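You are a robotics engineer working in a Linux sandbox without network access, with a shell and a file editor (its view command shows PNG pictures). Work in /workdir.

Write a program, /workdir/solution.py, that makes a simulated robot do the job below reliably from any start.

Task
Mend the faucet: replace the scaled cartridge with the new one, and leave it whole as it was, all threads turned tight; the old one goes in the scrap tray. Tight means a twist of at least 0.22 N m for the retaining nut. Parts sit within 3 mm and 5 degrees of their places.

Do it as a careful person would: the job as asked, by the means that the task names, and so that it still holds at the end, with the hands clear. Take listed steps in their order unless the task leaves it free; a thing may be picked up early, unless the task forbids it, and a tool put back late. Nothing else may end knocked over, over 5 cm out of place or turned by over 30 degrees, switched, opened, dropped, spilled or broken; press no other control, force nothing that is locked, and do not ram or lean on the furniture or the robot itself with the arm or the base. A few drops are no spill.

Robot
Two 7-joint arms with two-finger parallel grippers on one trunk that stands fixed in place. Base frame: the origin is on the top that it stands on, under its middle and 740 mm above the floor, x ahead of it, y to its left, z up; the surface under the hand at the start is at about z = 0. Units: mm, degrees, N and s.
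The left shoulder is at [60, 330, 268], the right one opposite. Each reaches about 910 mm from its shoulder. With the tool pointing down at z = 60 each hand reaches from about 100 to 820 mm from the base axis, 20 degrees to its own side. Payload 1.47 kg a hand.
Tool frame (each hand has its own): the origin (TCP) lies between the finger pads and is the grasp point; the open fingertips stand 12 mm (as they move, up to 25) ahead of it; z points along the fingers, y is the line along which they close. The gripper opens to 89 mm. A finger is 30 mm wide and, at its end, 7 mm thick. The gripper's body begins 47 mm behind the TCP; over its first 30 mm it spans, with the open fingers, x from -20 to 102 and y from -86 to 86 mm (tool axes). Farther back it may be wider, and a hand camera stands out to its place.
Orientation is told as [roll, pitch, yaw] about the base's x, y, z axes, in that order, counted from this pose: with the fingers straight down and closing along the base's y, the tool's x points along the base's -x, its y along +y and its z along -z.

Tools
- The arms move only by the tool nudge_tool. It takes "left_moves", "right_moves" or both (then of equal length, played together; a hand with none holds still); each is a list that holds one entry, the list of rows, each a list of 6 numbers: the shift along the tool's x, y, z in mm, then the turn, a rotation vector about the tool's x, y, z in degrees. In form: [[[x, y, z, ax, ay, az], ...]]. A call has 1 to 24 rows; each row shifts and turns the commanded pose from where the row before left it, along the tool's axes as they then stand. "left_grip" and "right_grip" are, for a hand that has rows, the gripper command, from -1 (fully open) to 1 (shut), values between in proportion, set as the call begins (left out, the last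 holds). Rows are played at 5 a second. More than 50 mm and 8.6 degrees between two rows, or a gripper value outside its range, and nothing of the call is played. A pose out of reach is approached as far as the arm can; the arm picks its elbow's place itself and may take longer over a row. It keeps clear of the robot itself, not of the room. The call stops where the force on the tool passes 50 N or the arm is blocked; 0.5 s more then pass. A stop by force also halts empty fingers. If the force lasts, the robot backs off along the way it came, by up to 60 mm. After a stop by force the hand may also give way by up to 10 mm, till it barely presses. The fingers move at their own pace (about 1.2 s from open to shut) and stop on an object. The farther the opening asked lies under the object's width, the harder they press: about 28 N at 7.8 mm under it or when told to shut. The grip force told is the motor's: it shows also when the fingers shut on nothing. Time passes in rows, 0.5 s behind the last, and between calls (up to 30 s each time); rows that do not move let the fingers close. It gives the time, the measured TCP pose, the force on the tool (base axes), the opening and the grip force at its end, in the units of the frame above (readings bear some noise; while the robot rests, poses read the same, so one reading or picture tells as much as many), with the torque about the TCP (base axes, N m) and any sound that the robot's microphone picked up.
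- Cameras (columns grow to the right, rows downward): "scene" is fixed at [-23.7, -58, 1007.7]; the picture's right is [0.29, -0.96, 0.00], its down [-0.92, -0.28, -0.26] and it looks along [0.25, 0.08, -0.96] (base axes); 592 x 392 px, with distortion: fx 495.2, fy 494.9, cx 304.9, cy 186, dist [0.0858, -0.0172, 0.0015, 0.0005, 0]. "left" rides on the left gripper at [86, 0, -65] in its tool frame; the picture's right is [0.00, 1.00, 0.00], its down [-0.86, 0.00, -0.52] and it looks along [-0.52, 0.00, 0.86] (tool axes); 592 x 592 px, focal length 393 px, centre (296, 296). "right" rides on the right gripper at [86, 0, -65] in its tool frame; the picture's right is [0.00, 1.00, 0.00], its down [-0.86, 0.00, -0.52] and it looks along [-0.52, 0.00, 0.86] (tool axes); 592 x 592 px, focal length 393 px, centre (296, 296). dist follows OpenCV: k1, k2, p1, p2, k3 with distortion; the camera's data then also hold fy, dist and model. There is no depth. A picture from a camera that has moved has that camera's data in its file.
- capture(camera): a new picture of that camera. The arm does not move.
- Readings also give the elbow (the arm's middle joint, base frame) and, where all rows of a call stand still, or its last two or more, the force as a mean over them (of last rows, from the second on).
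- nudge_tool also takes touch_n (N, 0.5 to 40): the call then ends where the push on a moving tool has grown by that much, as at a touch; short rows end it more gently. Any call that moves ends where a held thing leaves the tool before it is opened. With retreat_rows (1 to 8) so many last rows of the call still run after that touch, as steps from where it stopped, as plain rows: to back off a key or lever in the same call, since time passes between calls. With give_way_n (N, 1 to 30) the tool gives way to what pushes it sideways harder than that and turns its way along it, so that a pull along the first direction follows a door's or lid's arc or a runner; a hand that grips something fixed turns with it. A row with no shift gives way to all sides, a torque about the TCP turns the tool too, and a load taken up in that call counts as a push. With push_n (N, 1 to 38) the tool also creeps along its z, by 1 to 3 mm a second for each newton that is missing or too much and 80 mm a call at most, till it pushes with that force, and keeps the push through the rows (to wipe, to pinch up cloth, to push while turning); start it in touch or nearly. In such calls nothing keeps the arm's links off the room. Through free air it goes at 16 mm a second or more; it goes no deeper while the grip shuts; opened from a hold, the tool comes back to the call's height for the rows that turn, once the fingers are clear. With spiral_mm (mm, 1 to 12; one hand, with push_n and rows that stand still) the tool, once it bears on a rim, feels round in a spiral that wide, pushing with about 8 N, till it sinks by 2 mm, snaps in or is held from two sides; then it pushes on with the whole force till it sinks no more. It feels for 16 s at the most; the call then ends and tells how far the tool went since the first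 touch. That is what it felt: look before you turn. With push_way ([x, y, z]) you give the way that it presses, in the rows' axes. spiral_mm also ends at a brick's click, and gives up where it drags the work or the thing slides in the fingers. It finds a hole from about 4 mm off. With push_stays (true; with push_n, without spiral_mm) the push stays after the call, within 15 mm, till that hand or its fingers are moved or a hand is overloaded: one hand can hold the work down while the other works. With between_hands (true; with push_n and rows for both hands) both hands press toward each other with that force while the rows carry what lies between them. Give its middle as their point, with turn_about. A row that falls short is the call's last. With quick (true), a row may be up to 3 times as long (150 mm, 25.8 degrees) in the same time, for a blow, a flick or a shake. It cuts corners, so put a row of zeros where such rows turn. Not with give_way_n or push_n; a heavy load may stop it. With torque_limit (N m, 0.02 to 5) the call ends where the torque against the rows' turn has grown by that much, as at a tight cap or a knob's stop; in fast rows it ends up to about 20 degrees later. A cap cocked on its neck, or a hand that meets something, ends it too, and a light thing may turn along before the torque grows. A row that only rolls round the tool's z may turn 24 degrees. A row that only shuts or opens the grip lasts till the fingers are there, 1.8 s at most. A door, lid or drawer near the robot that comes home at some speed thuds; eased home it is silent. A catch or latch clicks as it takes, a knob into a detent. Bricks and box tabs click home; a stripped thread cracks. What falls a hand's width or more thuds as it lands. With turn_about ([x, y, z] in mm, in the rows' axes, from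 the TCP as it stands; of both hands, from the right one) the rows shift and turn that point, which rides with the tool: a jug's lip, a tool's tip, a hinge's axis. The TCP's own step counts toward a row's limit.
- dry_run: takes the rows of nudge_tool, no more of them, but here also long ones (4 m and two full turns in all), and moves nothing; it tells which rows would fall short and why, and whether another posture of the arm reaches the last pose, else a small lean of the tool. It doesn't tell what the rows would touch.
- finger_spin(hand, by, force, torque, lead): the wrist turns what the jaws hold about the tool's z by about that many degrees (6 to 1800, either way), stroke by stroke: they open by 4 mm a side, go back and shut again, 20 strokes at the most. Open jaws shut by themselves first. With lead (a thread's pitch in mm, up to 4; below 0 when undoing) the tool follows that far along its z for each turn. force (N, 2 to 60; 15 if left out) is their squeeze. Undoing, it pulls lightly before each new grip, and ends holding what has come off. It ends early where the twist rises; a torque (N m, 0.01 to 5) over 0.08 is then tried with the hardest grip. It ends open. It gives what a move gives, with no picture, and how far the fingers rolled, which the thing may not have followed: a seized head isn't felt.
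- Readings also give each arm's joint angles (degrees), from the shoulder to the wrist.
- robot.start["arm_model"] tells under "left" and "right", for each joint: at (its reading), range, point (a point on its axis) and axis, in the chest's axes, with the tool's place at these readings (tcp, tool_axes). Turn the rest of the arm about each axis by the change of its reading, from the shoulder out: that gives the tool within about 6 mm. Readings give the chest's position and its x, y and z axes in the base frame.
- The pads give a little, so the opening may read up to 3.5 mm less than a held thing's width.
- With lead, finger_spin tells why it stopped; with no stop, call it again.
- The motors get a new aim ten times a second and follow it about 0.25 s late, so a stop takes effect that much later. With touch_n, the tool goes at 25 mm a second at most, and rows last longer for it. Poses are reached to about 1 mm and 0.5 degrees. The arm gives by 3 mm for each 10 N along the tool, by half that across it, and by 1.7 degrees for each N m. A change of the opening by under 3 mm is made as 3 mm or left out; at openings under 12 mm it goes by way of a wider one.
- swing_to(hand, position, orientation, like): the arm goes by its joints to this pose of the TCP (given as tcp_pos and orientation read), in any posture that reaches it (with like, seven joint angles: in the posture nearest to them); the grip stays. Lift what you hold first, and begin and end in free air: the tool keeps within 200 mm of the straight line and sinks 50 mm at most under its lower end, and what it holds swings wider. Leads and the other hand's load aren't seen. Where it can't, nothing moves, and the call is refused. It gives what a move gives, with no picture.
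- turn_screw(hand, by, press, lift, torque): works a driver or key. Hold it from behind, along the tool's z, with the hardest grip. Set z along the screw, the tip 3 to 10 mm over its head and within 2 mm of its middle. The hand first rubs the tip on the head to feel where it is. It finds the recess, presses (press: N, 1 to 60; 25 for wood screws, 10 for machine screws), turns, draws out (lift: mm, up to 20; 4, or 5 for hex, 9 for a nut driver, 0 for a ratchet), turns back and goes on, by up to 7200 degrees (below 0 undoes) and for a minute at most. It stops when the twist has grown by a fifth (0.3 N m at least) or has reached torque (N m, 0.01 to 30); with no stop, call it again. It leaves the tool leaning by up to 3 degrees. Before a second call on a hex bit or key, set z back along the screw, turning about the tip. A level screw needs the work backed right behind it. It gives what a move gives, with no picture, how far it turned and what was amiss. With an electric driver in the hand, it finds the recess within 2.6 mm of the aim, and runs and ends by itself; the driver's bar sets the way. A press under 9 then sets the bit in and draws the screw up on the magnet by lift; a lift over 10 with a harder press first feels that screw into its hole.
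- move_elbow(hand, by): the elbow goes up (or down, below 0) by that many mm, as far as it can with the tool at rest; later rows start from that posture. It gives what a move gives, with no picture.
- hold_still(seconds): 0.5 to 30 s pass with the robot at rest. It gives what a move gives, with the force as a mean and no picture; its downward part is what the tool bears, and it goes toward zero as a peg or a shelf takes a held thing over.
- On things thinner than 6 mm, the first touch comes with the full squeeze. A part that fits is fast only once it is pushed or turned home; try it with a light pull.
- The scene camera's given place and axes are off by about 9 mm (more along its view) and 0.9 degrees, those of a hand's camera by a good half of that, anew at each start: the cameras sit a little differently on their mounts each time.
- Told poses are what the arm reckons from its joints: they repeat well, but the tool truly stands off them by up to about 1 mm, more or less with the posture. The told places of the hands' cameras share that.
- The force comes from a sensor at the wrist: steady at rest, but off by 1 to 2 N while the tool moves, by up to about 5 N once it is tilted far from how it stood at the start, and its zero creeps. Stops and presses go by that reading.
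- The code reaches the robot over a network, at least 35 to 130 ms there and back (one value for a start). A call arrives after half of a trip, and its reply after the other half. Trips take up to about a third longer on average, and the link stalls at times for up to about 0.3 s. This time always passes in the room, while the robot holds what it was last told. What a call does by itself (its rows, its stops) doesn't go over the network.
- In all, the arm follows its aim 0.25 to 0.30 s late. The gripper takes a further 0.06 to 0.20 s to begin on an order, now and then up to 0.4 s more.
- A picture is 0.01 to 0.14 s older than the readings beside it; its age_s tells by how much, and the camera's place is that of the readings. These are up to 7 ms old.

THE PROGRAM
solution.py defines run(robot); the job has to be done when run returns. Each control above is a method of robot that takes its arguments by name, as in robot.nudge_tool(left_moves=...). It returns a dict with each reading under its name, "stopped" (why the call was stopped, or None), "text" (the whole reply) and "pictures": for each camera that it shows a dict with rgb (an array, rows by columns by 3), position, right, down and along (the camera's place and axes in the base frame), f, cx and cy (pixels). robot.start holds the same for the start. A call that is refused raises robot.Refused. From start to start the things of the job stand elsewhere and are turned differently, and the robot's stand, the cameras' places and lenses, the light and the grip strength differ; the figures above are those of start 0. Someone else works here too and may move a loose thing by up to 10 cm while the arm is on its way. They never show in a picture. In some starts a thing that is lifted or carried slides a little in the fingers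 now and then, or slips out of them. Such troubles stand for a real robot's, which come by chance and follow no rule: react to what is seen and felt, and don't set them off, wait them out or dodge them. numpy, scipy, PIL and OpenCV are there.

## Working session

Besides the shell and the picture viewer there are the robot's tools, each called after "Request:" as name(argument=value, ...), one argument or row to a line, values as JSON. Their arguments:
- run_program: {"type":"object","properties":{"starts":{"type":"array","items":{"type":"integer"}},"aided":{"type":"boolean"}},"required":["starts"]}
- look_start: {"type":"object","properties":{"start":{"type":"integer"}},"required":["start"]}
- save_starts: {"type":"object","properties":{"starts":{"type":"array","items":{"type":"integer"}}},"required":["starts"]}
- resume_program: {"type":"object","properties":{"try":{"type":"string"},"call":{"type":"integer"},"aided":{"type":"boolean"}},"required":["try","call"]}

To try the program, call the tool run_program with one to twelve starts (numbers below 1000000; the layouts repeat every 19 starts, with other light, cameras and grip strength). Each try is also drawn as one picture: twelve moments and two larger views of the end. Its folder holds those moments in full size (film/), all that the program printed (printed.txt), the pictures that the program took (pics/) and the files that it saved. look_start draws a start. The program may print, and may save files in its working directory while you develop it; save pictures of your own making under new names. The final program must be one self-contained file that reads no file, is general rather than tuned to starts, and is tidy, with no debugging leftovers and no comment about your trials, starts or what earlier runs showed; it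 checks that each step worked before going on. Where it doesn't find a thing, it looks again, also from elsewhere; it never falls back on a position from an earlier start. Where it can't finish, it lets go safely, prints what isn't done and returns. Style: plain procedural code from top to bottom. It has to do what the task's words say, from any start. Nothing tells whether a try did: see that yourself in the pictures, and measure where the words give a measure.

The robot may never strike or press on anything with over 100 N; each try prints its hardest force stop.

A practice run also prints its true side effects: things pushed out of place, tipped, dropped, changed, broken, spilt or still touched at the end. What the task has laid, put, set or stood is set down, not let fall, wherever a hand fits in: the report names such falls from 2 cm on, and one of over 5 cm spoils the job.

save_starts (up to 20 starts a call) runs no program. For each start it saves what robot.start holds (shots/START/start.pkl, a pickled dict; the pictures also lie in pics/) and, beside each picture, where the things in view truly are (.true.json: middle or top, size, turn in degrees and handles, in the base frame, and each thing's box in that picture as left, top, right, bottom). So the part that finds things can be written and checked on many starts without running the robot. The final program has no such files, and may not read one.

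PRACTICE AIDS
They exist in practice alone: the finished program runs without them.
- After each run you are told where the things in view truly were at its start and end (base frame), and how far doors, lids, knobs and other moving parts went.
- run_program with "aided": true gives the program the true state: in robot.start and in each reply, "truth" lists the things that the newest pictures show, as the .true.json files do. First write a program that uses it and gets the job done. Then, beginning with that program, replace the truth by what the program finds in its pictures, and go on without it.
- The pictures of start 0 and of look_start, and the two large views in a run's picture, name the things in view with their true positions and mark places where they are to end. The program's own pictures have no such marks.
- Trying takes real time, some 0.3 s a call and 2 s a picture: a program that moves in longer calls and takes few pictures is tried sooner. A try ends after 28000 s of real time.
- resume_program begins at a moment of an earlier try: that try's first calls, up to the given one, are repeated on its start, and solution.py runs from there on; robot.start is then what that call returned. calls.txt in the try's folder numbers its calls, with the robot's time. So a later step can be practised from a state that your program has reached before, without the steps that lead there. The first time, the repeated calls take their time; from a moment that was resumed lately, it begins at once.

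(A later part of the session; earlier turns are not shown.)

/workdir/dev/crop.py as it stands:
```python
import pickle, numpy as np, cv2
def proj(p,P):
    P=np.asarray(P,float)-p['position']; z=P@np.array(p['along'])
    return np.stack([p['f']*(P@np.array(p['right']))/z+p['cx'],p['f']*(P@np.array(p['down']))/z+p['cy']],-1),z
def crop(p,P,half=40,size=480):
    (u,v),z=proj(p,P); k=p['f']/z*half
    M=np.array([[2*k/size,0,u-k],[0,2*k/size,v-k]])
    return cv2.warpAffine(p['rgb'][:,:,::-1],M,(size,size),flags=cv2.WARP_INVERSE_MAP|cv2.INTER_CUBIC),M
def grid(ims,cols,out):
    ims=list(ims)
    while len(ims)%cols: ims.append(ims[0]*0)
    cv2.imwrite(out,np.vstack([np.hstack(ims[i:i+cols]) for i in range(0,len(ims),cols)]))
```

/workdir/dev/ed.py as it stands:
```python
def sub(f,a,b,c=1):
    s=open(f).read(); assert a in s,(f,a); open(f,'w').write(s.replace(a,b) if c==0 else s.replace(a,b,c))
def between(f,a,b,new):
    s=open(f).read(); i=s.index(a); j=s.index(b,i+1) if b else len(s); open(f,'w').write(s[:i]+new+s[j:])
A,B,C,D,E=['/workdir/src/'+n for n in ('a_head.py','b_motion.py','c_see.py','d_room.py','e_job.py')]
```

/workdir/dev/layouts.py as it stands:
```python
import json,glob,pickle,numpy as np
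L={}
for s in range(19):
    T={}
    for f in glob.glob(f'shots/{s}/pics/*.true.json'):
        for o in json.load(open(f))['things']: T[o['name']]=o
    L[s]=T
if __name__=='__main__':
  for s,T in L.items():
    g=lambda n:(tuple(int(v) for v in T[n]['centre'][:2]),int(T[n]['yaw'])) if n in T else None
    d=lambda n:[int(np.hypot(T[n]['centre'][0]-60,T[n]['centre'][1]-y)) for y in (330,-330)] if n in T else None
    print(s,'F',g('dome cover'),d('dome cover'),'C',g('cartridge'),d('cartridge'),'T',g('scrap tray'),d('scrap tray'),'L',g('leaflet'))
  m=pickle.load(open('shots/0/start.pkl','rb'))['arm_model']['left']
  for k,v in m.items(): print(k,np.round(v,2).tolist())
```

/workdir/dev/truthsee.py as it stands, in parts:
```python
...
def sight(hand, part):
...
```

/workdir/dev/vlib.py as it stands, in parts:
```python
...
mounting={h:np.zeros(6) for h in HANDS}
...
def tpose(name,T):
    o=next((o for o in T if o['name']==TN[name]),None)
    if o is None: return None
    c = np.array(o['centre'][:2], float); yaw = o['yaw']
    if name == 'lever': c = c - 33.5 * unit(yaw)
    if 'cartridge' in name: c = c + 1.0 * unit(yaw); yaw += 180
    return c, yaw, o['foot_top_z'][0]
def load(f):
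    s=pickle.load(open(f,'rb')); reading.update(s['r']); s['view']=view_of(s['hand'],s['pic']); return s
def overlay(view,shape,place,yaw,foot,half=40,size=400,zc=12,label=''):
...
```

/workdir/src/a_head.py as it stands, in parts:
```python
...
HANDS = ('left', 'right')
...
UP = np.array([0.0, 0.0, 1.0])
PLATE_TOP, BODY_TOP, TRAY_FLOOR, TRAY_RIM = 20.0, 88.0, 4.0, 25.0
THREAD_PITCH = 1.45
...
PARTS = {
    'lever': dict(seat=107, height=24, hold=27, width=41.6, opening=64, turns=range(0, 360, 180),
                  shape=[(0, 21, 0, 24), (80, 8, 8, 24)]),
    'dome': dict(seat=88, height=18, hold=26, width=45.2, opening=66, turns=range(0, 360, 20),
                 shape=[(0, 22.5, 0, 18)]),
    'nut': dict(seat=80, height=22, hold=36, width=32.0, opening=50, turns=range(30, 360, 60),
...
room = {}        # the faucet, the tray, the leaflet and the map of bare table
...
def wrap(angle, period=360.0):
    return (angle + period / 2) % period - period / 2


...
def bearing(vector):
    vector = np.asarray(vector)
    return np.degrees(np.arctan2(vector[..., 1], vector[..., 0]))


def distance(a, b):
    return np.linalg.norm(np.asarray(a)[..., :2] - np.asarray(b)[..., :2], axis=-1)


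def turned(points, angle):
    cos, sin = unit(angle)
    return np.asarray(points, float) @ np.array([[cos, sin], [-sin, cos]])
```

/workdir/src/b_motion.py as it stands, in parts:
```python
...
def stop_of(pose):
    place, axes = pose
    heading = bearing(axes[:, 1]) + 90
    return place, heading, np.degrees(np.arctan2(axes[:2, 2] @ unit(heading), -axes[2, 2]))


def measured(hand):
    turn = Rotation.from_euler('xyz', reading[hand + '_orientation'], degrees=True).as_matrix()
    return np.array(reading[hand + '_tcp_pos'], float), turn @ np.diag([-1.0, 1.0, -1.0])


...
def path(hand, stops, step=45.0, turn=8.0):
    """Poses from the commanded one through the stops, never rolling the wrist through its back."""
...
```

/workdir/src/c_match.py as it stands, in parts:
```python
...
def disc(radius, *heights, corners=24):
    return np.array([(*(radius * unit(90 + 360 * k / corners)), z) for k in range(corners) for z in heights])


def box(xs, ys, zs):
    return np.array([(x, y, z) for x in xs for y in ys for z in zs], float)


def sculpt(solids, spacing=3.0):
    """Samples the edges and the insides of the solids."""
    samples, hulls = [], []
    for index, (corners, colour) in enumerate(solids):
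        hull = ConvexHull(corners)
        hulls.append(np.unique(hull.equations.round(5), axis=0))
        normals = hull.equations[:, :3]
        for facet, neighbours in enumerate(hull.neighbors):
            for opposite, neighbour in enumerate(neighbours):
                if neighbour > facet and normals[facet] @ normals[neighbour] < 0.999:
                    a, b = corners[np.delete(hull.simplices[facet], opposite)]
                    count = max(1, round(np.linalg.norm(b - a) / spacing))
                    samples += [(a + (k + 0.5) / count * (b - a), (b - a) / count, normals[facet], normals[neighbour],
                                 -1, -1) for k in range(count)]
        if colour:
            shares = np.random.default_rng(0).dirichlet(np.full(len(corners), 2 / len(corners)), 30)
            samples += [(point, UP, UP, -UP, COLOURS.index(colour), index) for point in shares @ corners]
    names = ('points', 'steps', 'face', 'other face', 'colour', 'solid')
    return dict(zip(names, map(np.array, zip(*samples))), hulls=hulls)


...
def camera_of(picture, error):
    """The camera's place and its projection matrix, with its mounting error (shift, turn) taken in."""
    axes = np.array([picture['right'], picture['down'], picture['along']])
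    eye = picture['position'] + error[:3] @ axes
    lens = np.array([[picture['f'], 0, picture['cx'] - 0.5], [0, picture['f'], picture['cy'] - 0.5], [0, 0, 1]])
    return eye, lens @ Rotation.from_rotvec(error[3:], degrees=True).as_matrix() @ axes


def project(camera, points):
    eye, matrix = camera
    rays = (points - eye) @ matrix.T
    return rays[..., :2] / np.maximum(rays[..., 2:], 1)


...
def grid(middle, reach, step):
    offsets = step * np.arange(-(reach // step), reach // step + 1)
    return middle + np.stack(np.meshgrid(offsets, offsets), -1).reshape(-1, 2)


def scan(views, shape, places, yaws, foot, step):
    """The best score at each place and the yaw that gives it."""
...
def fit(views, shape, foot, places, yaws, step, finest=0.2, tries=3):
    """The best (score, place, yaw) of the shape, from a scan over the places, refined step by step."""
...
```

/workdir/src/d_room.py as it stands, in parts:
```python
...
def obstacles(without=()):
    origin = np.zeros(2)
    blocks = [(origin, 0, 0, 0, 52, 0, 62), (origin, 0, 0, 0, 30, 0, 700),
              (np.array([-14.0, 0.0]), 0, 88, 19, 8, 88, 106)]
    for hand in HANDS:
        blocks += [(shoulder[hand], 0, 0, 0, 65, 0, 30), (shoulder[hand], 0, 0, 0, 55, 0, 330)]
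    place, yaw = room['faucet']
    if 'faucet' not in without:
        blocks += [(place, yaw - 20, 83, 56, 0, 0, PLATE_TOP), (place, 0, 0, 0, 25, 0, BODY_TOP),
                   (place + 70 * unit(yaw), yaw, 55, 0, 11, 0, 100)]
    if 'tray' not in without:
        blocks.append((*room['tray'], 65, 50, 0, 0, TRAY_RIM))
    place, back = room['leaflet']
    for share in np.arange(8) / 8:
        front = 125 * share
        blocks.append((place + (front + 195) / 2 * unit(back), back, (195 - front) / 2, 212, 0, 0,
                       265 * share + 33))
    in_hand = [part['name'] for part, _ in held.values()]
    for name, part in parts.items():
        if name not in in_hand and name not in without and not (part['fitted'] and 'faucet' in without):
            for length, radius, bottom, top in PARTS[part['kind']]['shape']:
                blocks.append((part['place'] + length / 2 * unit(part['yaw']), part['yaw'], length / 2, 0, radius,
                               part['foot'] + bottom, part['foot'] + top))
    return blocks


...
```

```bash
cd /workdir; cat > dev/v5.py <<'E'
exec(open('/workdir/dev/vlib.py').read())
allS=pickle.load(open('dev/sight.pkl','rb'))
np.set_printoptions(linewidth=200,suppress=True)
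for d,D in allS.items():
    sg=[s for s in D['sight'] if s[2]>0.7]; place,yaw=D['place'],D['yaw']
    L0=np.array([place]+[place+turned((x,y),yaw-20) for x in (-70,70) for y in (-43,43)])
    def res(u):
        M={'left':u[:6],'right':u[6:12]}; L=np.c_[L0+u[12:22].reshape(5,2),[131.1]+[21+u[22]]*4]
        return np.r_[np.concatenate([project(camera_of(D['pics'][vi][0],M[D['pics'][vi][1]]),L[i])-px for vi,i,_,px in sg])/1.0, u[:12]/np.tile([4,4,4,.4,.4,.4],2)*.5]
    r=least_squares(res,np.zeros(23),loss='soft_l1'); r=least_squares(res,r.x,loss='cauchy'); u=r.x
    L=L0+u[12:22].reshape(5,2)
    print(d[-3:],u[:6].round(1),u[6:12].round(1),'hub',u[12:14].round(1),'z',u[22].round(1),turned(L[1:]-L[0],20-yaw).round(0).ravel(),'med',np.median(np.abs(r.fun[:-12])).round(2))
E
python3 dev/v5.py
```

```text
114 [-1.4  7.7 -2.   0.4  0.1 -0.5] [ 0.1  3.8  5.2  0.3  0.5 -0.7] hub [0.7 0.2] z 0.2 [-75. -44. -75.  44.  75. -45.  75.  44.] med 0.24
115 [ 4.1  1.9 -0.5 -0.1 -0.2 -0.4] [ 1.7 -3.7  8.  -0.  -0.1  0.2] hub [-0.8 -0.5] z -1.0 [-76. -45. -76.  44.  76. -45.  75.  45.] med 0.19
116 [-1.3  1.4  3.2  0.3 -0.3  0.6] [ 1.2  2.6  0.9  0.1 -0.7 -0.2] hub [-0.3 -0.7] z -1.5 [-76. -46. -77.  44.  75. -45.  75.  45.] med 0.33
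117 [-3.  -3.  -4.2 -0.4 -0.6 -0.3] [-0.4 -2.2  4.8  0.2  0.2  0. ] hub [-0.7 -0.2] z -1.5 [-76. -46. -76.  44.  76. -45.  76.  45.] med 0.19
118 [-0.9 -3.1 -3.1 -0.3  0.2  0.2] [-3.6  6.5 -6.9 -0.1  0.3  0.1] hub [-1.1 -0.7] z -3.3 [-76. -45. -76.  45.  76. -45.  77.  45.] med 0.34
121 [-1.1  4.7  1.2 -0.1 -0.   0.2] [ 0.   1.7 13.  -0.  -0.1  0.5] hub [ 0.6 -0.7] z -0.8 [-75. -45. -76.  44.  75. -45.  75.  45.] med 0.23
122 [-2.  -5.6 -7.3 -0.1 -0.1  0.4] [ 5.3 -0.2 -8.5  0.1  0.2  0.4] hub [-0.6  0.1] z -1.0 [-76. -45. -77.  45.  76. -44.  75.  46.] med 0.16
124 [ 0.9  4.   3.   0.2 -0.4  0. ] [-1.3  3.1 -1.1  0.1  0.3  0.5] hub [ 0.4 -0.8] z -1.5 [-75. -46. -76.  44.  76. -45.  75.  46.] med 0.22
125 [  1.7  -1.9 -11.1   0.5  -0.1   0. ] [ 4.6  0.1  0.1 -0.2  0.3  0.6] hub [0.6 0.3] z -1.4 [-76. -45. -76.  44.  75. -44.  75.  45.] med 0.23
127 [-4.4 -3.  -3.  -0.4 -0.4  0.3] [-4.6 -2.5 13.5 -0.3 -0.3  0.5] hub [ 0.5 -0.9] z -1.2 [-76. -45. -76.  44.  76. -45.  76.  45.] med 0.22
128 [ 5.3  3.5 -0.7  0.6 -0.3  0.3] [ 1.9  1.5 -0.9  0.3  0.2  0.3] hub [0.6 0.2] z -0.6 [-76. -45. -76.  44.  76. -44.  75.  46.] med 0.13
131 [-0.4  1.1  4.3  0.4  0.7  0.1] [ 0.1  0.9  1.1 -0.   0.7 -0.1] hub [-0.4 -0.2] z -2.5 [-77. -45. -77.  45.  76. -45.  75.  45.] med 0.27
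132 [-4.2 -2.2 -2.7 -0.2  0.4 -0. ] [-0.3 -0.6  2.5 -0.4  0.3 -0.3] hub [ 1.1 -1.3] z -1.9 [-76. -45. -76.  45.  77. -45.  76.  46.] med 0.28
```

```bash
cd /workdir; python3 - <<'E'
import sys; sys.path.insert(0,'dev')
from ed import *
sub('src/c_match.py',"def sculpt(solids, spacing=3.0):","def sculpt(solids, spacing):")
sub('src/c_match.py',"np.full(len(corners), 2 / len(corners)), 30)","np.full(len(corners), 2 / len(corners)), 24)")
sub(A,"PLATE_TOP, BODY_TOP, TRAY_FLOOR, TRAY_RIM = 20.0,","PLATE_TOP, BODY_TOP, TRAY_FLOOR, TRAY_RIM = 19.0,")
sub(D,"83, 56, 0, 0, PLATE_TOP","88, 58, 0, 0, PLATE_TOP")
E
cat > src/c_shapes.py <<'E'


# ---------------------------------------------------------------- what the things look like

MARKS = [(box((-1.6, 1.6), (-3.6, -0.4), (24, 24.2)), 'red'), (box((-1.6, 1.6), (0.4, 3.6), (24, 24.2)), 'blue')]
KEY = [(box((17.4, 20.5), (-2, 2), (0, 34)), 'red')]
STEM = [(box((-4.5, 4.5), (-4.5, 4.5), (56, 74)), None)]
SOLIDS = {
    'lever': [(np.r_[disc(20.8, 0, 21), disc(19.3, 24)], None), (box((20, 88), (-7, 7), (13, 22)), None)] + MARKS,
    'dome': [(np.r_[disc(22.5, 0, 9), disc(20.5, 14.5), disc(16, 17.8)], None), (disc(12.3, 17.8, 18), 'dark')],
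    'nut': [(disc(18.5, 10, 21.8, corners=6), 'brass'), (disc(17, 0, 10), 'brass'), (disc(11.8, 21.8, 22), 'dark')],
    'new cartridge': [(disc(17.5, 0, 34), 'blue'), (disc(11, 34, 56), None)] + STEM,
    'old cartridge': [(disc(17.5, 0, 34), None), (disc(11, 34, 56), None)] + STEM,
    'marks': MARKS,
    'key': KEY,
    'screw': [(disc(3.7, 0, 1, corners=12), 'grey')],
    'faucet': [(disc(20, 107, 131, corners=12), 'grey'), (box((20, 88), (-7, 7), (120, 129)), 'grey'),
               (disc(23.5, 19, 106, corners=12), None),
               (np.r_[box([23], (-8, 8), (55, 65)), box([130], (-8, 8), (80, 90))], None),
               (box((-87, 87), (-57, 57), (0, 19)) @ Rotation.from_euler('z', 20, degrees=True).as_matrix(), None)],
    'tray': [(box((-65, 65), (-50, 50), (0, 25)), 'red')],
    'leaflet': [(np.r_[box((0, 193), (-210, 210), [0]), box([125], (-210, 210), [265])], 'grey'),
                (box((-40, -5), (-250, 250), (0, 1)), 'wood')],
}
SHAPES = {name: sculpt(solids, {'faucet': 16, 'tray': 10, 'leaflet': 25}.get(name, 3)) for name, solids in SOLIDS.items()}
E
cat > src/c_see.py <<'E'


# ---------------------------------------------------------------- finding things

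def calibrate(views):
    """Finds the cameras' mounting errors and the faucet's axis from the lever's marks and the plate's screws."""
    place, yaw = room['faucet']
    names = ['marks'] + 4 * ['screw']
    spots = place + turned([(0, 0), (75, 45), (75, -45), (-75, 45), (-75, -45)], yaw - 20)
    feet, tops = [PARTS['lever']['seat']] + 4 * [PLATE_TOP], [131.1] + 4 * [PLATE_TOP + 1]
    sightings = []
    for view in views:
        for index, name in enumerate(names):
            score, spot, _ = fit([view], SHAPES[name], feet[index], grid(spots[index], 20, 1), [yaw], 1, 0.1, tries=1)
            if score > 0.7:
                camera = camera_of(view['picture'], mounting[view['hand']])
                sightings.append((view, index, project(camera, np.r_[spot, tops[index]])))

    def misses(unknown):
        errors = dict(zip(HANDS, unknown[:12].reshape(2, 6)))
        points = np.c_[spots + unknown[12:].reshape(-1, 2), tops]
        pixels = [project(camera_of(view['picture'], errors[view['hand']]), points[index]) - pixel
                  for view, index, pixel in sightings]
        return np.r_[np.ravel(pixels), unknown[:12] / np.tile(np.repeat([8, 0.8], 3), 2)]

    rough = least_squares(misses, np.zeros(22), loss='soft_l1')
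    result = least_squares(misses, rough.x, loss='cauchy')
    agree = np.linalg.norm(result.fun[:-12].reshape(-1, 2), axis=1) < 2
    if sum(good and index == 0 for good, (_, index, _) in zip(agree, sightings)) < 3:
        return False
    mounting.update(zip(HANDS, result.x[:12].reshape(2, 6)))
    axis = place + result.x[12:14]
    yaws = yaw + np.arange(-6, 6, 0.25)
    room['faucet'] = axis, scan(views[-4:], SHAPES['lever'], axis[None], yaws, feet[0], 0.5)[1][0]
    return True
E
cat > dev/v6.py <<'E'
exec(open('/workdir/dev/vlib.py').read())
np.set_printoptions(linewidth=200,suppress=True)
cal={}
for d in sorted(glob.glob('runs/024*')+glob.glob('runs/023*')):
    for h in HANDS: mounting[h]=np.zeros(6)
    ss=[load(f) for f in sorted(glob.glob(d+'/p*_survey.pkl')+glob.glob(d+'/p*_hub.pkl'))]; V=[s['view'] for s in ss]
    place,yaw=ss[-1]['room']['faucet']; room['faucet']=place+[3,-4],yaw+2
    ok=calibrate(V); cal[d]=dict(mounting),room['faucet']
    out=[d[-3:],ok,(room['faucet'][0]-place).round(1),round(room['faucet'][1]-yaw,2)]
    for name,tag in (('lever','leverT'),('dome','domeT'),('nut','nutT'),('new cartridge','newcartridgeT'),('nut','nutF')):
      for f in sorted(glob.glob(f'{d}/p*_{tag}.pkl'))[-1:]:
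        s=load(f); c,y0,foot=tpose(name,s['truth']); F=tag[-1]=='F'
        sc,p,y=fit([s['view']],SHAPES[name],foot,grid(room['faucet'][0],0,2) if F else grid(c+3,20,2),[0] if name=='dome' else np.arange(0,60,10) if name=='nut' else np.arange(0,90,10) if 'cart' in name else np.arange(0,360,10),2,tries=1)
        h=stop_of(measured(s['hand']))[1]
        out+=['|',name[:3],'%.2f'%sc,turned(p-c,-h).round(1),'%d'%wrap(y-y0,{'nut':60,'lever':360,'dome':1}.get(name,90))]
    print(*out)
pickle.dump(cal,open('dev/cal.pkl','wb'))
E
time python3 dev/v6.py
```

```text
114 True [0.8 0.1] -0.5 | lev 0.75 [0.1 0.5] 0 | dom 0.79 [-0.3 -0.2] 0 | nut 0.98 [0.4 0.7] 0 | new 0.55 [-0.   1.1] 41 | nut 0.61 [-0.4  0.5] 0
115 True [-0.7 -0.5] 0.25 | nut 0.73 [-0.2 -0.7] -1
116 True [-0.3 -0.8] 0.75 | lev 1.02 [ 0.1 -1.6] 0 | dom 0.85 [-0.4 -1.7] 0 | nut 1.00 [ 0.5 -0.2] 0 | new 0.73 [ 0.9 -0.9] 0 | nut 0.56 [-0.  -1.3] 0
117 True [-0.6 -0.3] 0.0 | lev 1.05 [-1.4  0.5] 0 | dom 0.79 [-0.7 -1.1] 0 | nut 0.91 [-1.2  0.3] 0 | new 0.65 [-0.8  0.3] 4 | nut 0.65 [-1.2 -0. ] 0
118 True [-1.2 -0.7] 0.25 | nut 0.57 [-1.6 -1. ] 5
121 True [ 0.7 -0.7] 0.25 | new 0.64 [0.6 0.4] 3 | nut 0.61 [-0.1 -0.8] 0
122 True [-0.6  0.2] 0.5 | nut 0.80 [-1.2  2.5] -6 | new 0.66 [-0.7  1.4] 0 | nut 0.69 [-0.8 -0.2] 1
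124 True [ 0.3 -0.8] 0.0 | lev 1.03 [-0.3 -0.6] 0 | dom 0.82 [-1.  -1.2] 0 | nut 1.08 [-0.6 -0.4] 3 | new 0.67 [ 0.  -1.7] 3 | nut 0.70 [-0.1 -0.7] 1
125 True [0.7 0.3] 0.75 | lev 0.99 [-0.1  0.4] 0 | dom 0.78 [-0.3  0.4] 0 | nut 1.03 [-0.   0.7] 0 | new 0.69 [ 1.1 -0.3] 1 | nut 0.52 [ 0.5 -0.4] 1
127 True [ 0.5 -0.9] 0.25 | lev 0.96 [-0.7 -0.3] 0 | dom 0.70 [-0.9 -0.6] 0 | nut 0.94 [-1.3 -0.5] 0 | new 0.64 [-0.8 -0.6] 5 | nut 0.51 [-0.8 -0.3] 0
128 True [0.6 0.3] 0.0 | lev 0.99 [0.1 0.6] 0 | dom 0.84 [0.3 0.4] 0 | nut 0.92 [ 0.2 -1.2] -2 | new 0.61 [-0.  1.] 19 | nut 0.79 [0.7 0.5] 1
131 True [-0.4 -0.2] 0.25 | lev 1.05 [-0.8  0.1] 0 | dom 0.84 [-0.6 -0.1] 0 | nut 0.83 [0.8 0.9] 1 | new 0.63 [-0.3 -0.2] 6 | nut 0.46 [-0.   0.1] 0
132 True [ 1.2 -1.4] -0.25 | lev 1.00 [0.8 0.6] 0 | dom 0.82 [1.7 0.5] 0 | nut 0.98 [ 1.5 -1.1] 2 | new 0.68 [1.5 1.4] 5 | nut 0.69 [1.6 0.2] 0
real	0m19.699s
user	0m18.690s
sys	0m1.454s
```

```bash
cd /workdir; cat > dev/v7.py <<'E'
exec(open('/workdir/dev/vlib.py').read())
np.set_printoptions(linewidth=200,suppress=True)
cal=pickle.load(open('dev/cal.pkl','rb')); res=[];ims=[]
for d in cal:
    mounting.update(cal[d][0])
    for f in sorted(glob.glob(d+'/p*.pkl'))[:18]:
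        s=load(f); t=tpose('new cartridge',s['truth'])
        if t is None or t[2]>3: continue
        c,y0,_=t; v=s['view']
        sc,p,y=fit([v],SHAPES['new cartridge'],0,grid(c,8,2),np.arange(0,90,15),2,tries=1)
        if sc<0.4: continue
        ks,ky=scan([v],SHAPES['key'],p[None],np.arange(0,360,3),0,0.5)
        eye=camera_of(v['picture'],mounting[v['hand']])[0]
        res.append((ks[0],wrap(ky[0]-y0),np.linalg.norm(eye-np.r_[c,17]),wrap(y0-bearing(eye[:2]-c)),np.degrees(np.arctan2(distance(eye,c),eye[2]-17)),sc,distance(p,c)))
R=np.array(res); pickle.dump(R,open('dev/key.pkl','wb'))
for lo,hi in ((-1,.1),(.1,.2),(.2,.3),(.3,.4),(.4,.5),(.5,.6),(.6,2)):
    m=(R[:,0]>=lo)&(R[:,0]<hi); print(lo,hi,m.sum(),'bad',(abs(R[m,1])>15).sum(),'err',np.sort(abs(R[m,1]))[-6:].round())
print(R[R[:,2]<330][np.argsort(abs(R[R[:,2]<330][:,3]))].round(2))
E
time python3 dev/v7.py
```

```text
-1 0.1 0 bad 0 err []
0.1 0.2 9 bad 8 err [ 90.  94. 117. 126. 126. 132.]
0.2 0.3 26 bad 21 err [140. 143. 145. 146. 148. 160.]
0.3 0.4 16 bad 6 err [ 21.  24.  49.  98. 102. 111.]
0.4 0.5 20 bad 1 err [ 2.  3.  4.  4.  4. 24.]
0.5 0.6 19 bad 2 err [10. 12. 12. 12. 16. 30.]
0.6 2 46 bad 0 err [ 4.  4.  7.  7.  9. 11.]
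[[   0.72    0.    198.98   -0.19   24.93    0.62    0.35]
 [   0.66    0.    199.88    0.43   25.23    0.59    1.01]
 [   0.61    2.    186.9    -1.49   25.78    0.6     1.7 ]
 [   0.49   -1.    325.82    8.65   43.92    0.75    1.15]
 [   0.72    1.    173.    -16.41   58.86    0.74    2.02]
 [   0.68   -1.    304.72  -16.56   39.75    0.68    1.  ]
 [   0.71   -1.    290.73   29.48   41.87    0.7     0.53]
 [   0.71   -2.    326.74   32.21   44.93    0.74    2.92]
 [   0.64    1.    322.83   32.43   45.31    0.72    3.09]
 [   0.71   -1.    296.18   33.11   38.      0.7     0.9 ]
 [   0.64   -1.    283.36   38.31   34.58    0.65    1.15]
 [   0.74   -1.    277.21   38.65   35.02    0.59    1.01]
 [   0.74    0.    243.37   40.15   29.92    0.48    1.01]
 [   0.12 -132.    239.19   40.48   26.4     0.41    1.26]
 [   0.16 -126.    248.43   40.86   25.23    0.44    1.19]
 [   0.71    0.    290.44   46.38   37.23    0.7     0.88]
 [   0.76   -1.    313.78  -64.52   45.27    0.78    1.63]
 [   0.8    -3.    325.5    69.5    44.93    0.74    0.4 ]
 [   0.84    2.    314.96  -74.39   45.52    0.8     0.45]
 [   0.7     2.    294.91  -75.8    38.84    0.79    1.08]
 [   0.78    4.    201.16   86.29   26.44    0.68    2.3 ]
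 [   0.77   -7.    301.66  -88.18   42.69    0.58    0.53]
 [   0.78    2.    192.15   89.08   25.94    0.64    0.5 ]
 [   0.73    2.    200.06   90.13   24.74    0.68    1.64]
 [   0.66   -7.    259.64  -98.67   39.15    0.42    0.67]
 [   0.68   -1.    324.1   -99.84   45.02    0.72    1.35]
 [   0.62   -4.    262.81 -100.33   35.28    0.46    0.98]
 [   0.47   -1.    254.47 -103.36   29.24    0.48    0.9 ]
 [   0.37  -24.    254.85  110.4    24.1     0.47    0.88]
 [   0.22 -145.    302.17 -124.18   40.85    0.69    1.15]
 [   0.2  -136.    259.66 -136.52   28.55    0.57    1.35]
 [   0.26 -124.    172.7  -151.08   44.85    0.66    0.8 ]
 [   0.27  143.    174.06  164.17   10.75    0.65    0.5 ]
 [   0.17  -94.    201.35 -175.83   25.99    0.72    1.07]
 [   0.19   78.    205.83 -176.85   26.36    0.65    1.52]
 [   0.3    88.    195.32  177.89   25.02    0.74    1.31]
 [   0.16   90.    201.69  178.7    24.17    0.59    1.12]]
real	0m25.123s
user	0m22.448s
sys	0m2.880s
```

```bash
cd /workdir; cat > dev/v8.py <<'E'
exec(open('/workdir/dev/vlib.py').read())
np.set_printoptions(linewidth=200,suppress=True)
cal=pickle.load(open('dev/cal.pkl','rb')); ims=[]
Y={'lever':np.arange(0,360,10),'dome':[0],'nut':np.arange(0,60,15),'new cartridge':[0],'old cartridge':[0]}
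for d in cal:
    mounting.update(cal[d][0])
    for f in glob.glob(d+'/p*wide.pkl'):
        s=load(f); v=s['view']; out=[d[-3:]]
        for name in Y:
            t=tpose(name,s['truth']); t0=time.time()
            G=grid(s['room']['faucet'][0],260,4)
            sc,p,y=fit([v],SHAPES[name],0,G,Y[name],4,finest=.5,tries=5); dt=time.time()-t0
            e=distance(p,t[0]) if t else -1
            if t: G=G[distance(G,t[0])>30]
            sc2,p2,y2=fit([v],SHAPES[name],0,G,Y[name],4,finest=.5,tries=5)
            out+=['|',name[:3],'%.2f e%.0f f%.2f'%(sc,e,sc2)]
            if len(ims)<20: ims.append(overlay(v,SHAPES[name],p2,y2,0,60,300,10,name+' %.2f'%sc2))
        print(*out)
CR.grid(ims,5,'dev/m.png')
E
time python3 dev/v8.py
```

```text
116 | lev 0.32 e338 f0.32 | dom 0.81 e0 f0.65 | nut 0.91 e1 f0.58 | new 0.53 e2 f0.16 | old 0.37 e237 f0.37
117 | lev 0.86 e2 f0.29 | dom 0.73 e1 f0.44 | nut 0.61 e275 f0.61 | new 0.44 e2 f0.29 | old 0.49 e3 f0.35
121 | lev 0.40 e137 f0.40 | dom 0.65 e2 f0.47 | nut 0.45 e88 f0.45 | new 0.60 e1 f0.42 | old 0.62 e2 f0.52
122 | lev 0.49 e588 f0.49 | dom 0.64 e452 f0.64 | nut 0.92 e3 f0.40 | new 0.62 e4 f0.31 | old 0.51 e0 f0.44
124 | lev 0.60 e1 f0.33 | dom 0.77 e1 f0.70 | nut 0.88 e1 f0.65 | new 0.11 e247 f0.11 | old 0.31 e205 f0.31
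125 | lev 0.49 e73 f0.49 | dom 0.70 e108 f0.70 | nut 0.84 e1 f0.49 | new 0.70 e1 f0.13 | old 0.54 e524 f0.54
127 | lev 0.89 e1 f0.32 | dom 0.59 e1 f0.31 | nut 0.34 e178 f0.34 | new 0.66 e3 f0.14 | old 0.56 e440 f0.56
128 | lev 0.27 e195 f0.27 | dom 0.48 e369 f0.48 | nut 0.73 e1 f0.46 | new 0.22 e187 f0.22 | old 0.42 e259 f0.42
131 | lev 0.80 e0 f0.25 | dom 0.75 e1 f0.40 | nut 0.62 e560 f0.62 | new 0.09 e115 f0.09 | old 0.45 e1 f0.28
132 | lev 0.63 e2 f0.44 | dom 0.95 e2 f0.72 | nut 0.89 e2 f0.67 | new 0.25 e229 f0.25 | old 0.45 e349 f0.45
real	1m5.160s
user	1m4.696s
sys	0m0.350s
```

View /workdir/dev/m.png

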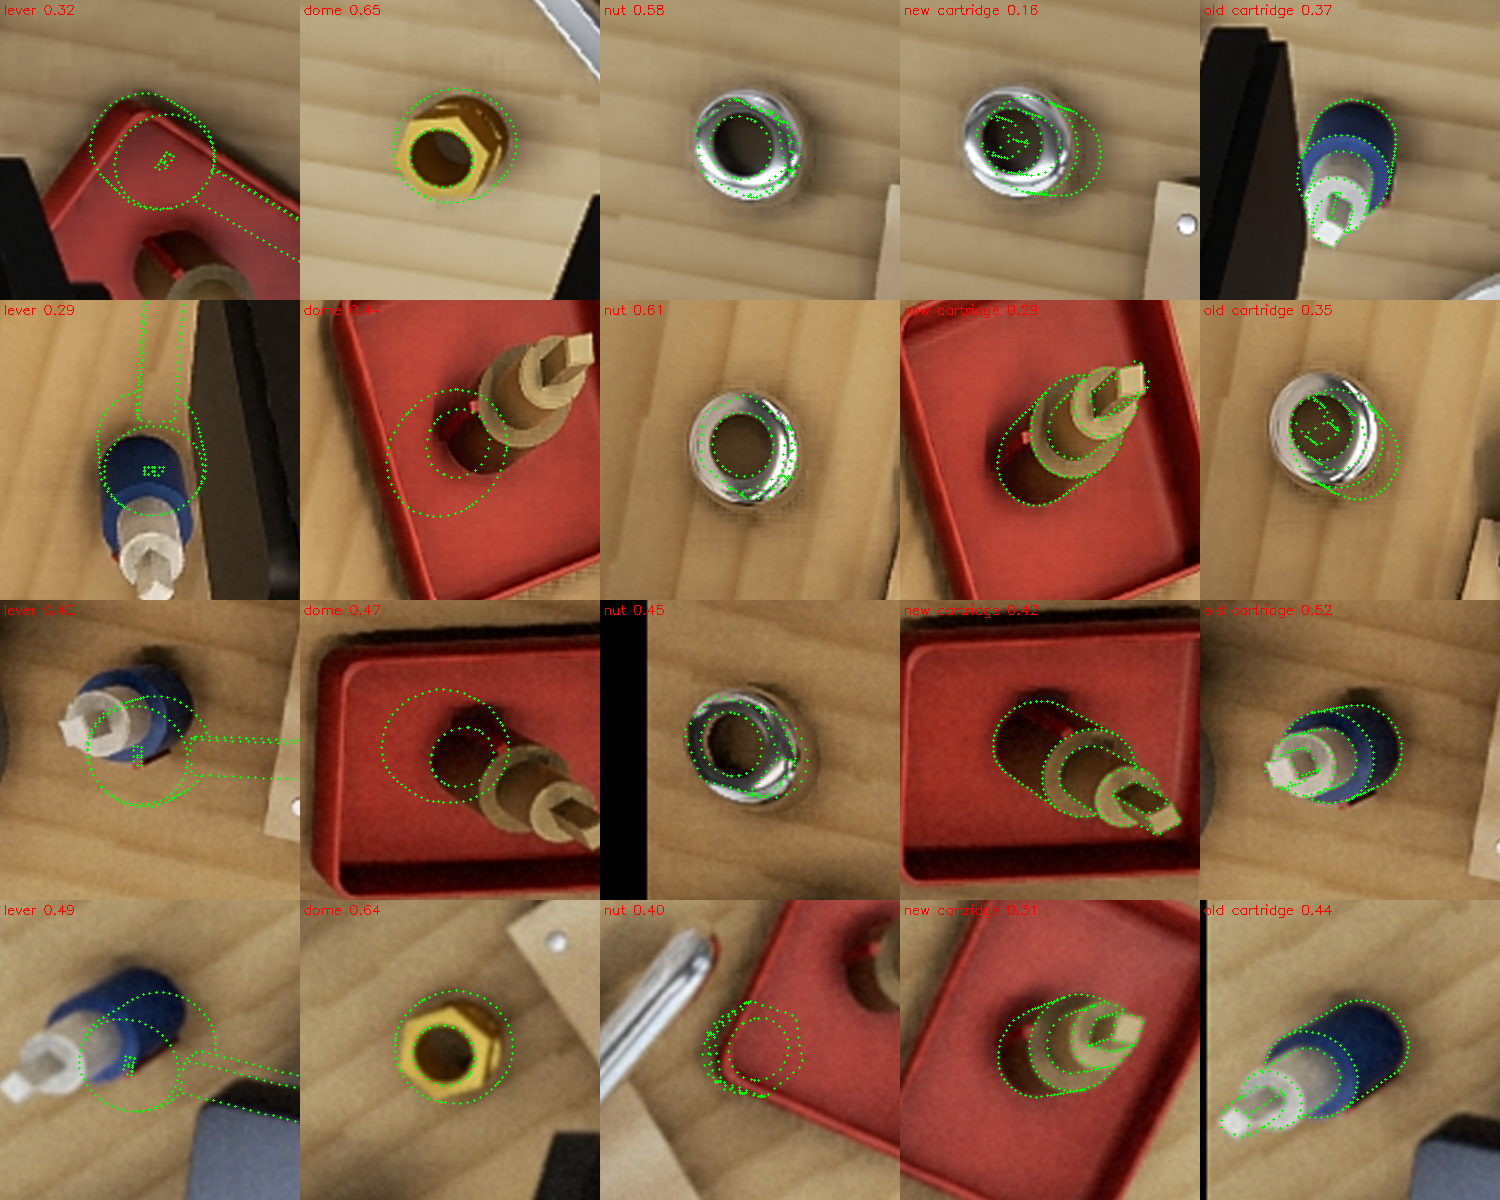

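```bash
cd /workdir; for s in 115 118 121; do echo == $s; tail -n 22 runs/024_start$s/log.txt | cut -c1-230 | grep -v retire | tail -n 13; done; cat dev/fake.py
```

```text
== 115
143 t253 lift l [203.1, 100.4, 137.2] o [0.0, 0.2, -160.2] F [-0.2, 0.2, -0.4] Tz -0.02 w 8.8 q [32, -37, 27, 162, 20, 53, 61] 
144 t255 lift l [202.9, 100.7, 187.5] o [0.0, 0.2, -160.2] F [0.0, 0.1, -0.8] Tz -0.01 w 8.8 q [31, -42, 24, 156, 18, 64, 61] 
146 t259 into_tray/travel l [215.7, -138.8, 155.0] o [-0.1, -0.1, 99.9] F [0.0, 0.1, -0.5] Tz -0.01 w 8.8 q [42, 10, 30, 118, -7, 52, -3] 
   snap 15 tray [('cartridge', [18.0, 143.0], 0.0, 105.0, 0), ('retaining nut', [324.0, 99.0], 0.0, 130.0, 0), ('dome cover', [113.0, -95.0], 0.0, -67.0, 0), ('faucet lever', [340.0, 239.0], 0.0, -20.0, 0), ('scaled cartridge', [2
148 t261 into_tray/stand/travel l [216.3, -139.3, 108.9] o [-0.1, 0.0, 99.9] F [0.1, 0.0, -0.3] Tz -0.01 w 8.8 q [43, 15, 29, 120, -10, 46, 0] 
149 t263 into_tray/stand/bear_down l [215.8, -139.8, 95.7] o [-0.1, -0.1, 100.0] F [-0.2, 0.2, -0.3] Tz -0.01 w 8.8 q [43, 17, 29, 121, -11, 44, 0] {'push_n': 4}
150 t265 into_tray/stand/bear_down l [216.0, -139.8, 86.3] o [-0.1, 0.0, 100.0] F [-0.3, 0.6, 3.9] Tz -0.01 w 8.8 q [44, 18, 28, 121, -12, 43, 0] {'push_n': 4}
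151 t267 stand/release/set_jaws l [216.0, -139.7, 86.3] o [-0.1, -0.1, 100.0] F [-0.1, 0.2, 0.2] Tz -0.01 w 30.0 q [44, 18, 28, 121, -12, 43, 0] {'grip': 0.32}
152 t268 into_tray/stand/release l [215.6, -139.0, 133.9] o [-0.1, 0.0, 100.0] F [0.2, 0.2, -0.3] Tz -0.01 w 30.0 q [42, 12, 30, 119, -8, 49, -2] 
154 t271 hover_over/travel l [73.1, 65.4, 137.4] o [0.1, -0.1, 45.3] F [0.2, 0.0, -0.1] Tz -0.02 w 30.0 q [61, -38, 26, 163, 20, 54, -63] {'grip': 0.32}
   >> left hand out of reach, approached as far as the arm can: row 9 (row 9: the arm would meet the robot's body; short by 9.0 mm and 2.0 degrees)
155 t272 hover_over/travel l [73.1, 65.1, 137.4] o [0.0, -0.2, 45.3] F [-0.1, 0.1, -0.2] Tz -0.01 w 30.0 q [61, -38, 26, 163, 20, 54, -63] {'grip': 0.32}
   >> left hand out of reach, approached as far as the arm can: row 1 (row 1: the arm would meet the robot's body; short by 9.0 mm and 2.0 degrees)
== 118
   snap 17 tray [('cartridge', [147.0, 125.0], 0.0, 109.0, 0), ('dome cover', [147.0, -43.0], 0.0, -120.0, 0), ('faucet lever', [271.0, 32.0], 0.0, 60.0, 0), ('scaled cartridge', [192.0, -439.0], 75.0, -130.0, 0)]
186 t266 into_tray/stand/travel r [191.5, -439.8, 108.2] o [-0.1, -0.1, 140.0] F [0.0, 0.3, -0.4] Tz 0.01 w 8.8 q [6, -91, -54, 176, -54, 93, 43] 
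187 t268 into_tray/stand/bear_down r [191.5, -439.5, 96.9] o [-0.1, -0.2, 140.0] F [-0.2, 0.2, -0.5] Tz 0.0 w 8.8 q [4, -90, -57, 178, -57, 91, 43] {'push_n': 4}
188 t270 into_tray/stand/bear_down r [191.6, -439.6, 85.7] o [-0.1, -0.2, 140.0] F [-0.2, 0.2, -0.3] Tz 0.0 w 8.8 q [3, -89, -60, 179, -60, 89, 42] {'push_n': 4}
189 t272 into_tray/stand/bear_down r [191.6, -440.1, 85.4] o [-0.1, -0.1, 140.0] F [0.1, 0.6, 3.2] Tz 0.0 w 8.8 q [2, -89, -60, 179, -60, 89, 42] {'push_n': 4}
190 t274 stand/release/set_jaws r [191.6, -440.0, 85.4] o [-0.1, -0.1, 140.0] F [-0.1, 0.3, 0.2] Tz 0.0 w 30.1 q [2, -89, -60, 179, -60, 89, 42] {'grip': 0.32}
191 t276 into_tray/stand/release r [191.1, -439.3, 134.5] o [0.0, 0.0, 140.0] F [0.2, 0.2, -0.2] Tz -0.01 w 30.1 q [9, -91, -47, 173, -47, 95, 44] 
193 t277 hover_over/travel r [185.7, -366.4, 133.7] o [0.2, 0.3, 167.4] F [0.0, 0.1, -0.1] Tz 0.0 w 30.1 q [20, -101, -36, 180, -36, 101, 33] {'grip': 0.32}
   >> right hand out of reach, approached as far as the arm can: row 5 (row 5: the arm would meet the robot's body; short by 3.0 mm and 1.0 degrees)
194 t278 hover_over/travel r [185.7, -366.6, 133.8] o [0.1, 0.2, 167.3] F [0.1, 0.2, -0.1] Tz 0.0 w 30.1 q [20, -101, -36, 179, -36, 101, 33] {'grip': 0.32}
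   >> right hand out of reach, approached as far as the arm can: row 2 (row 2: the arm would meet the robot's body; short by 35.0 mm and 7.0 degrees)
   >> right hand out of reach, approached as far as the arm can: row 2 (row 2: the arm would meet the robot's body; short by 26.0 mm and 7.0 degrees)
   >> right hand out of reach, approached as far as the arm can: row 2 (row 2: the arm would meet the robot's body; short by 26.0 mm and 7.0 degrees)
== 121
136 t242 grasp/set_jaws r [96.6, -57.2, 64.4] o [0.0, 20.1, -91.9] F [0.1, -0.1, 0.4] Tz 0.02 w 22.7 q [130, -78, -83, 176, -96, 63, 43] {'grip': 1.0}
137 t243 lift r [96.7, -57.3, 68.8] o [0.0, 20.1, -91.9] F [0.2, 0.0, -0.5] Tz 0.0 w 22.7 q [130, -78, -81, 176, -94, 63, 43] 
138 t244 lift r [96.1, -76.9, 69.1] o [0.0, 20.1, -92.0] F [0.4, 0.2, -0.5] Tz 0.02 w 22.7 q [121, -80, -80, 180, -93, 64, 38] 
   >> right hand out of reach, approached as far as the arm can: row 3 (row 3: joint 4 at its end (1 is at the shoulder); short by 7.0 mm and 0.0 degrees)
139 t245 lift r [96.3, -76.8, 69.0] o [0.0, 20.1, -91.9] F [0.4, 0.3, -0.5] Tz 0.02 w 22.7 q [121, -80, -80, 180, -93, 64, 38] 
   >> right hand out of reach, approached as far as the arm can: row 1 (row 1: joint 4 at its end (1 is at the shoulder); short by 9.0 mm and 0.0 degrees)
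140 t247 let_go_safely/bear_down r [96.3, -77.2, 64.5] o [0.1, 20.2, -91.9] F [0.8, 0.1, 3.1] Tz -0.01 w 22.7 q [121, -79, -82, 180, -95, 63, 38] {'push_n': 5}
141 t250 let_go_safely/bear_down r [96.4, -77.1, 64.5] o [0.0, 20.2, -91.9] F [-0.1, -0.6, 3.8] Tz 0.0 w 22.7 q [121, -79, -82, 180, -95, 63, 38] {'push_n': 5}
142 t251 let_go_safely/release/set_jaws r [96.4, -77.1, 64.5] o [0.0, 20.1, -91.9] F [-0.1, 0.0, 0.1] Tz -0.01 w 41.7 q [121, -79, -82, 180, -95, 63, 38] {'grip': 0.05}
143 t252 let_go_safely/release r [96.4, -78.2, 66.7] o [0.0, 20.2, -91.9] F [0.2, 0.0, 0.2] Tz 0.0 w 41.7 q [121, -80, -81, 180, -93, 63, 37] 
   >> right hand out of reach, approached as far as the arm can: row 1 (row 1: the arm would meet the robot's body; short by 12.0 mm and 0.0 degrees)
144 t253 let_go_safely/release r [96.6, -78.2, 66.6] o [0.0, 20.1, -91.9] F [0.2, -0.1, 0.0] Tz 0.0 w 41.7 q [121, -80, -81, 180, -93, 63, 37] 
   >> right hand out of reach, approached as far as the arm can: row 1 (row 1: the arm would meet the robot's body; short by 15.0 mm and 0.0 degrees)
"""kinematic fake robot to catch coding errors: python3 dev/fake.py layout"""
import sys, pickle, json, glob, os, numpy as np, importlib.util, time
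from scipy.spatial.transform import Rotation as Ro
sys.path.insert(0,'/workdir/dev')
from layouts import L
class Refused(Exception): pass
def main(n):
    os.makedirs('/tmp/fake',exist_ok=True); os.chdir('/tmp/fake'); open('log.txt','w')
    spec=importlib.util.spec_from_file_location('sol','/workdir/solution.py'); S=importlib.util.module_from_spec(spec); spec.loader.exec_module(S)
    st=pickle.load(open(f'/workdir/shots/{n}/start.pkl','rb'))
    T=dict(L[n]); T.setdefault('scrap tray',dict(name='scrap tray',centre=[68,135,13],yaw=-150,tilt=0,foot_top_z=[0,25]))
    T['faucet scrap']=dict(name='faucet scrap',top=T['scrap tray']['centre'],yaw=T['scrap tray']['yaw'])
    class R:
        start=st
        def __init__(s): s.r={k:v for k,v in st.items() if k!='pictures'}; s.Refused=Refused; s.turn=0
        def run_rows(s,h,rows,dry):
            p=np.array(s.r[h+'_tcp_pos'],float); A=Ro.from_euler('xyz',s.r[h+'_orientation'],degrees=True).as_matrix()@np.diag([-1.,1,-1])
            assert 1<=len(rows)<=24
            for r in rows:
                r=np.array(r)
                if not dry: assert np.linalg.norm(r[:3])<=50 and (np.linalg.norm(r[3:])<=8.6 or (np.abs(r[[0,1,3,4]]).max()<0.05 and abs(r[5])<=24)),r
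                p=p+A@r[:3]; A=A@Ro.from_rotvec(r[3:],degrees=True).as_matrix()
            return p,A
        def dry_run(s,**k):
            h='left' if 'left_moves' in k else 'right'; p,A=s.run_rows(h,k[h+'_moves'][0],1)
            d=np.linalg.norm((p-250*A[:,2])[:2]-S.shoulder[h])
            return dict(text='ok' if 165<d<700 else 'would fall short')
        def nudge_tool(s,**k):
            h='left' if 'left_moves' in k else 'right'; p,A=s.run_rows(h,k[h+'_moves'][0],0)
            import inspect
            fs={f.function:f.frame.f_locals for f in inspect.stack()}
            if h+'_grip' in k:
                w=(1-k[h+'_grip'])*44.4
                if w==0: w=(fs.get('grasp') or fs['regrip_nut'])['grip']['width']
                s.r[h+'_grip_width']=w
            if 'push_n' in k:
                if 'press_top' in fs: p[2]=fs['press_top']['level']
                elif 'stand' in fs: p[2]=fs['stand']['stop'][0][2]
                elif 'into_faucet' in fs: p[2]=fs['into_faucet']['seat'][0][2]
            s.r.update({h+'_tcp_pos':p.round(1).tolist(),h+'_orientation':Ro.from_matrix(A@np.diag([-1.,1,-1])).as_euler('xyz',degrees=True).round(1).tolist(),'text':'time','stopped':None,h+'_mean force':[0,0,0]})
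            s.r['time']+=0.2*len(k[h+'_moves'][0])+.6
            s.r[h+'_ft_torque']=[0,0,0]; s.r[h+'_force']=[0,0,k.get('push_n',0)]
            if 'screw_on' in fs and fs['screw_on']['turns']>2: s.r['stopped']='x' if 'torque_limit' in k else None; s.r[h+'_ft_torque']=[0,0,.4]
            return dict(s.r)
        def hold_still(s,**k): return dict(s.r)
        def swing_to(s,**k): return dict(s.r)
        def capture(s,camera):
            tr=[]
            if not S.parts or 0: tr=list(T.values())
            for n_,p in S.parts.items():
                c=p['place']+(33.5*S.unit(p['yaw']) if n_=='lever' else 0)
                tr.append(dict(name=S.TN[n_],centre=[*c,0],yaw=p['yaw']-(180 if 'cart' in n_ else 0),tilt=0,foot_top_z=[p['foot'],0]))
            return dict(pictures={camera:{}},truth=tr)
    t=time.time(); r=R(); S.print=lambda *a,**k:(None if not k and (a[0]=='Done:' or 'tight at' in a[0]) else print(*a,**k)); 
    st0=S.stand
    def stand_(hand,place,yaw,foot):
        print('  ',hand[0],S.held[hand][0]['name'],place.round(),int(yaw),'tilt',S.held[hand][1]['tilt'],end=';'); return st0(hand,place,yaw,foot)
    S.stand=stand_
    print(n,end=''); S.run(r); print(' sim %.0f cpu %.1f'%(r.r['time'],time.time()-t))
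for n in sys.argv[1:]: main(int(n))
```

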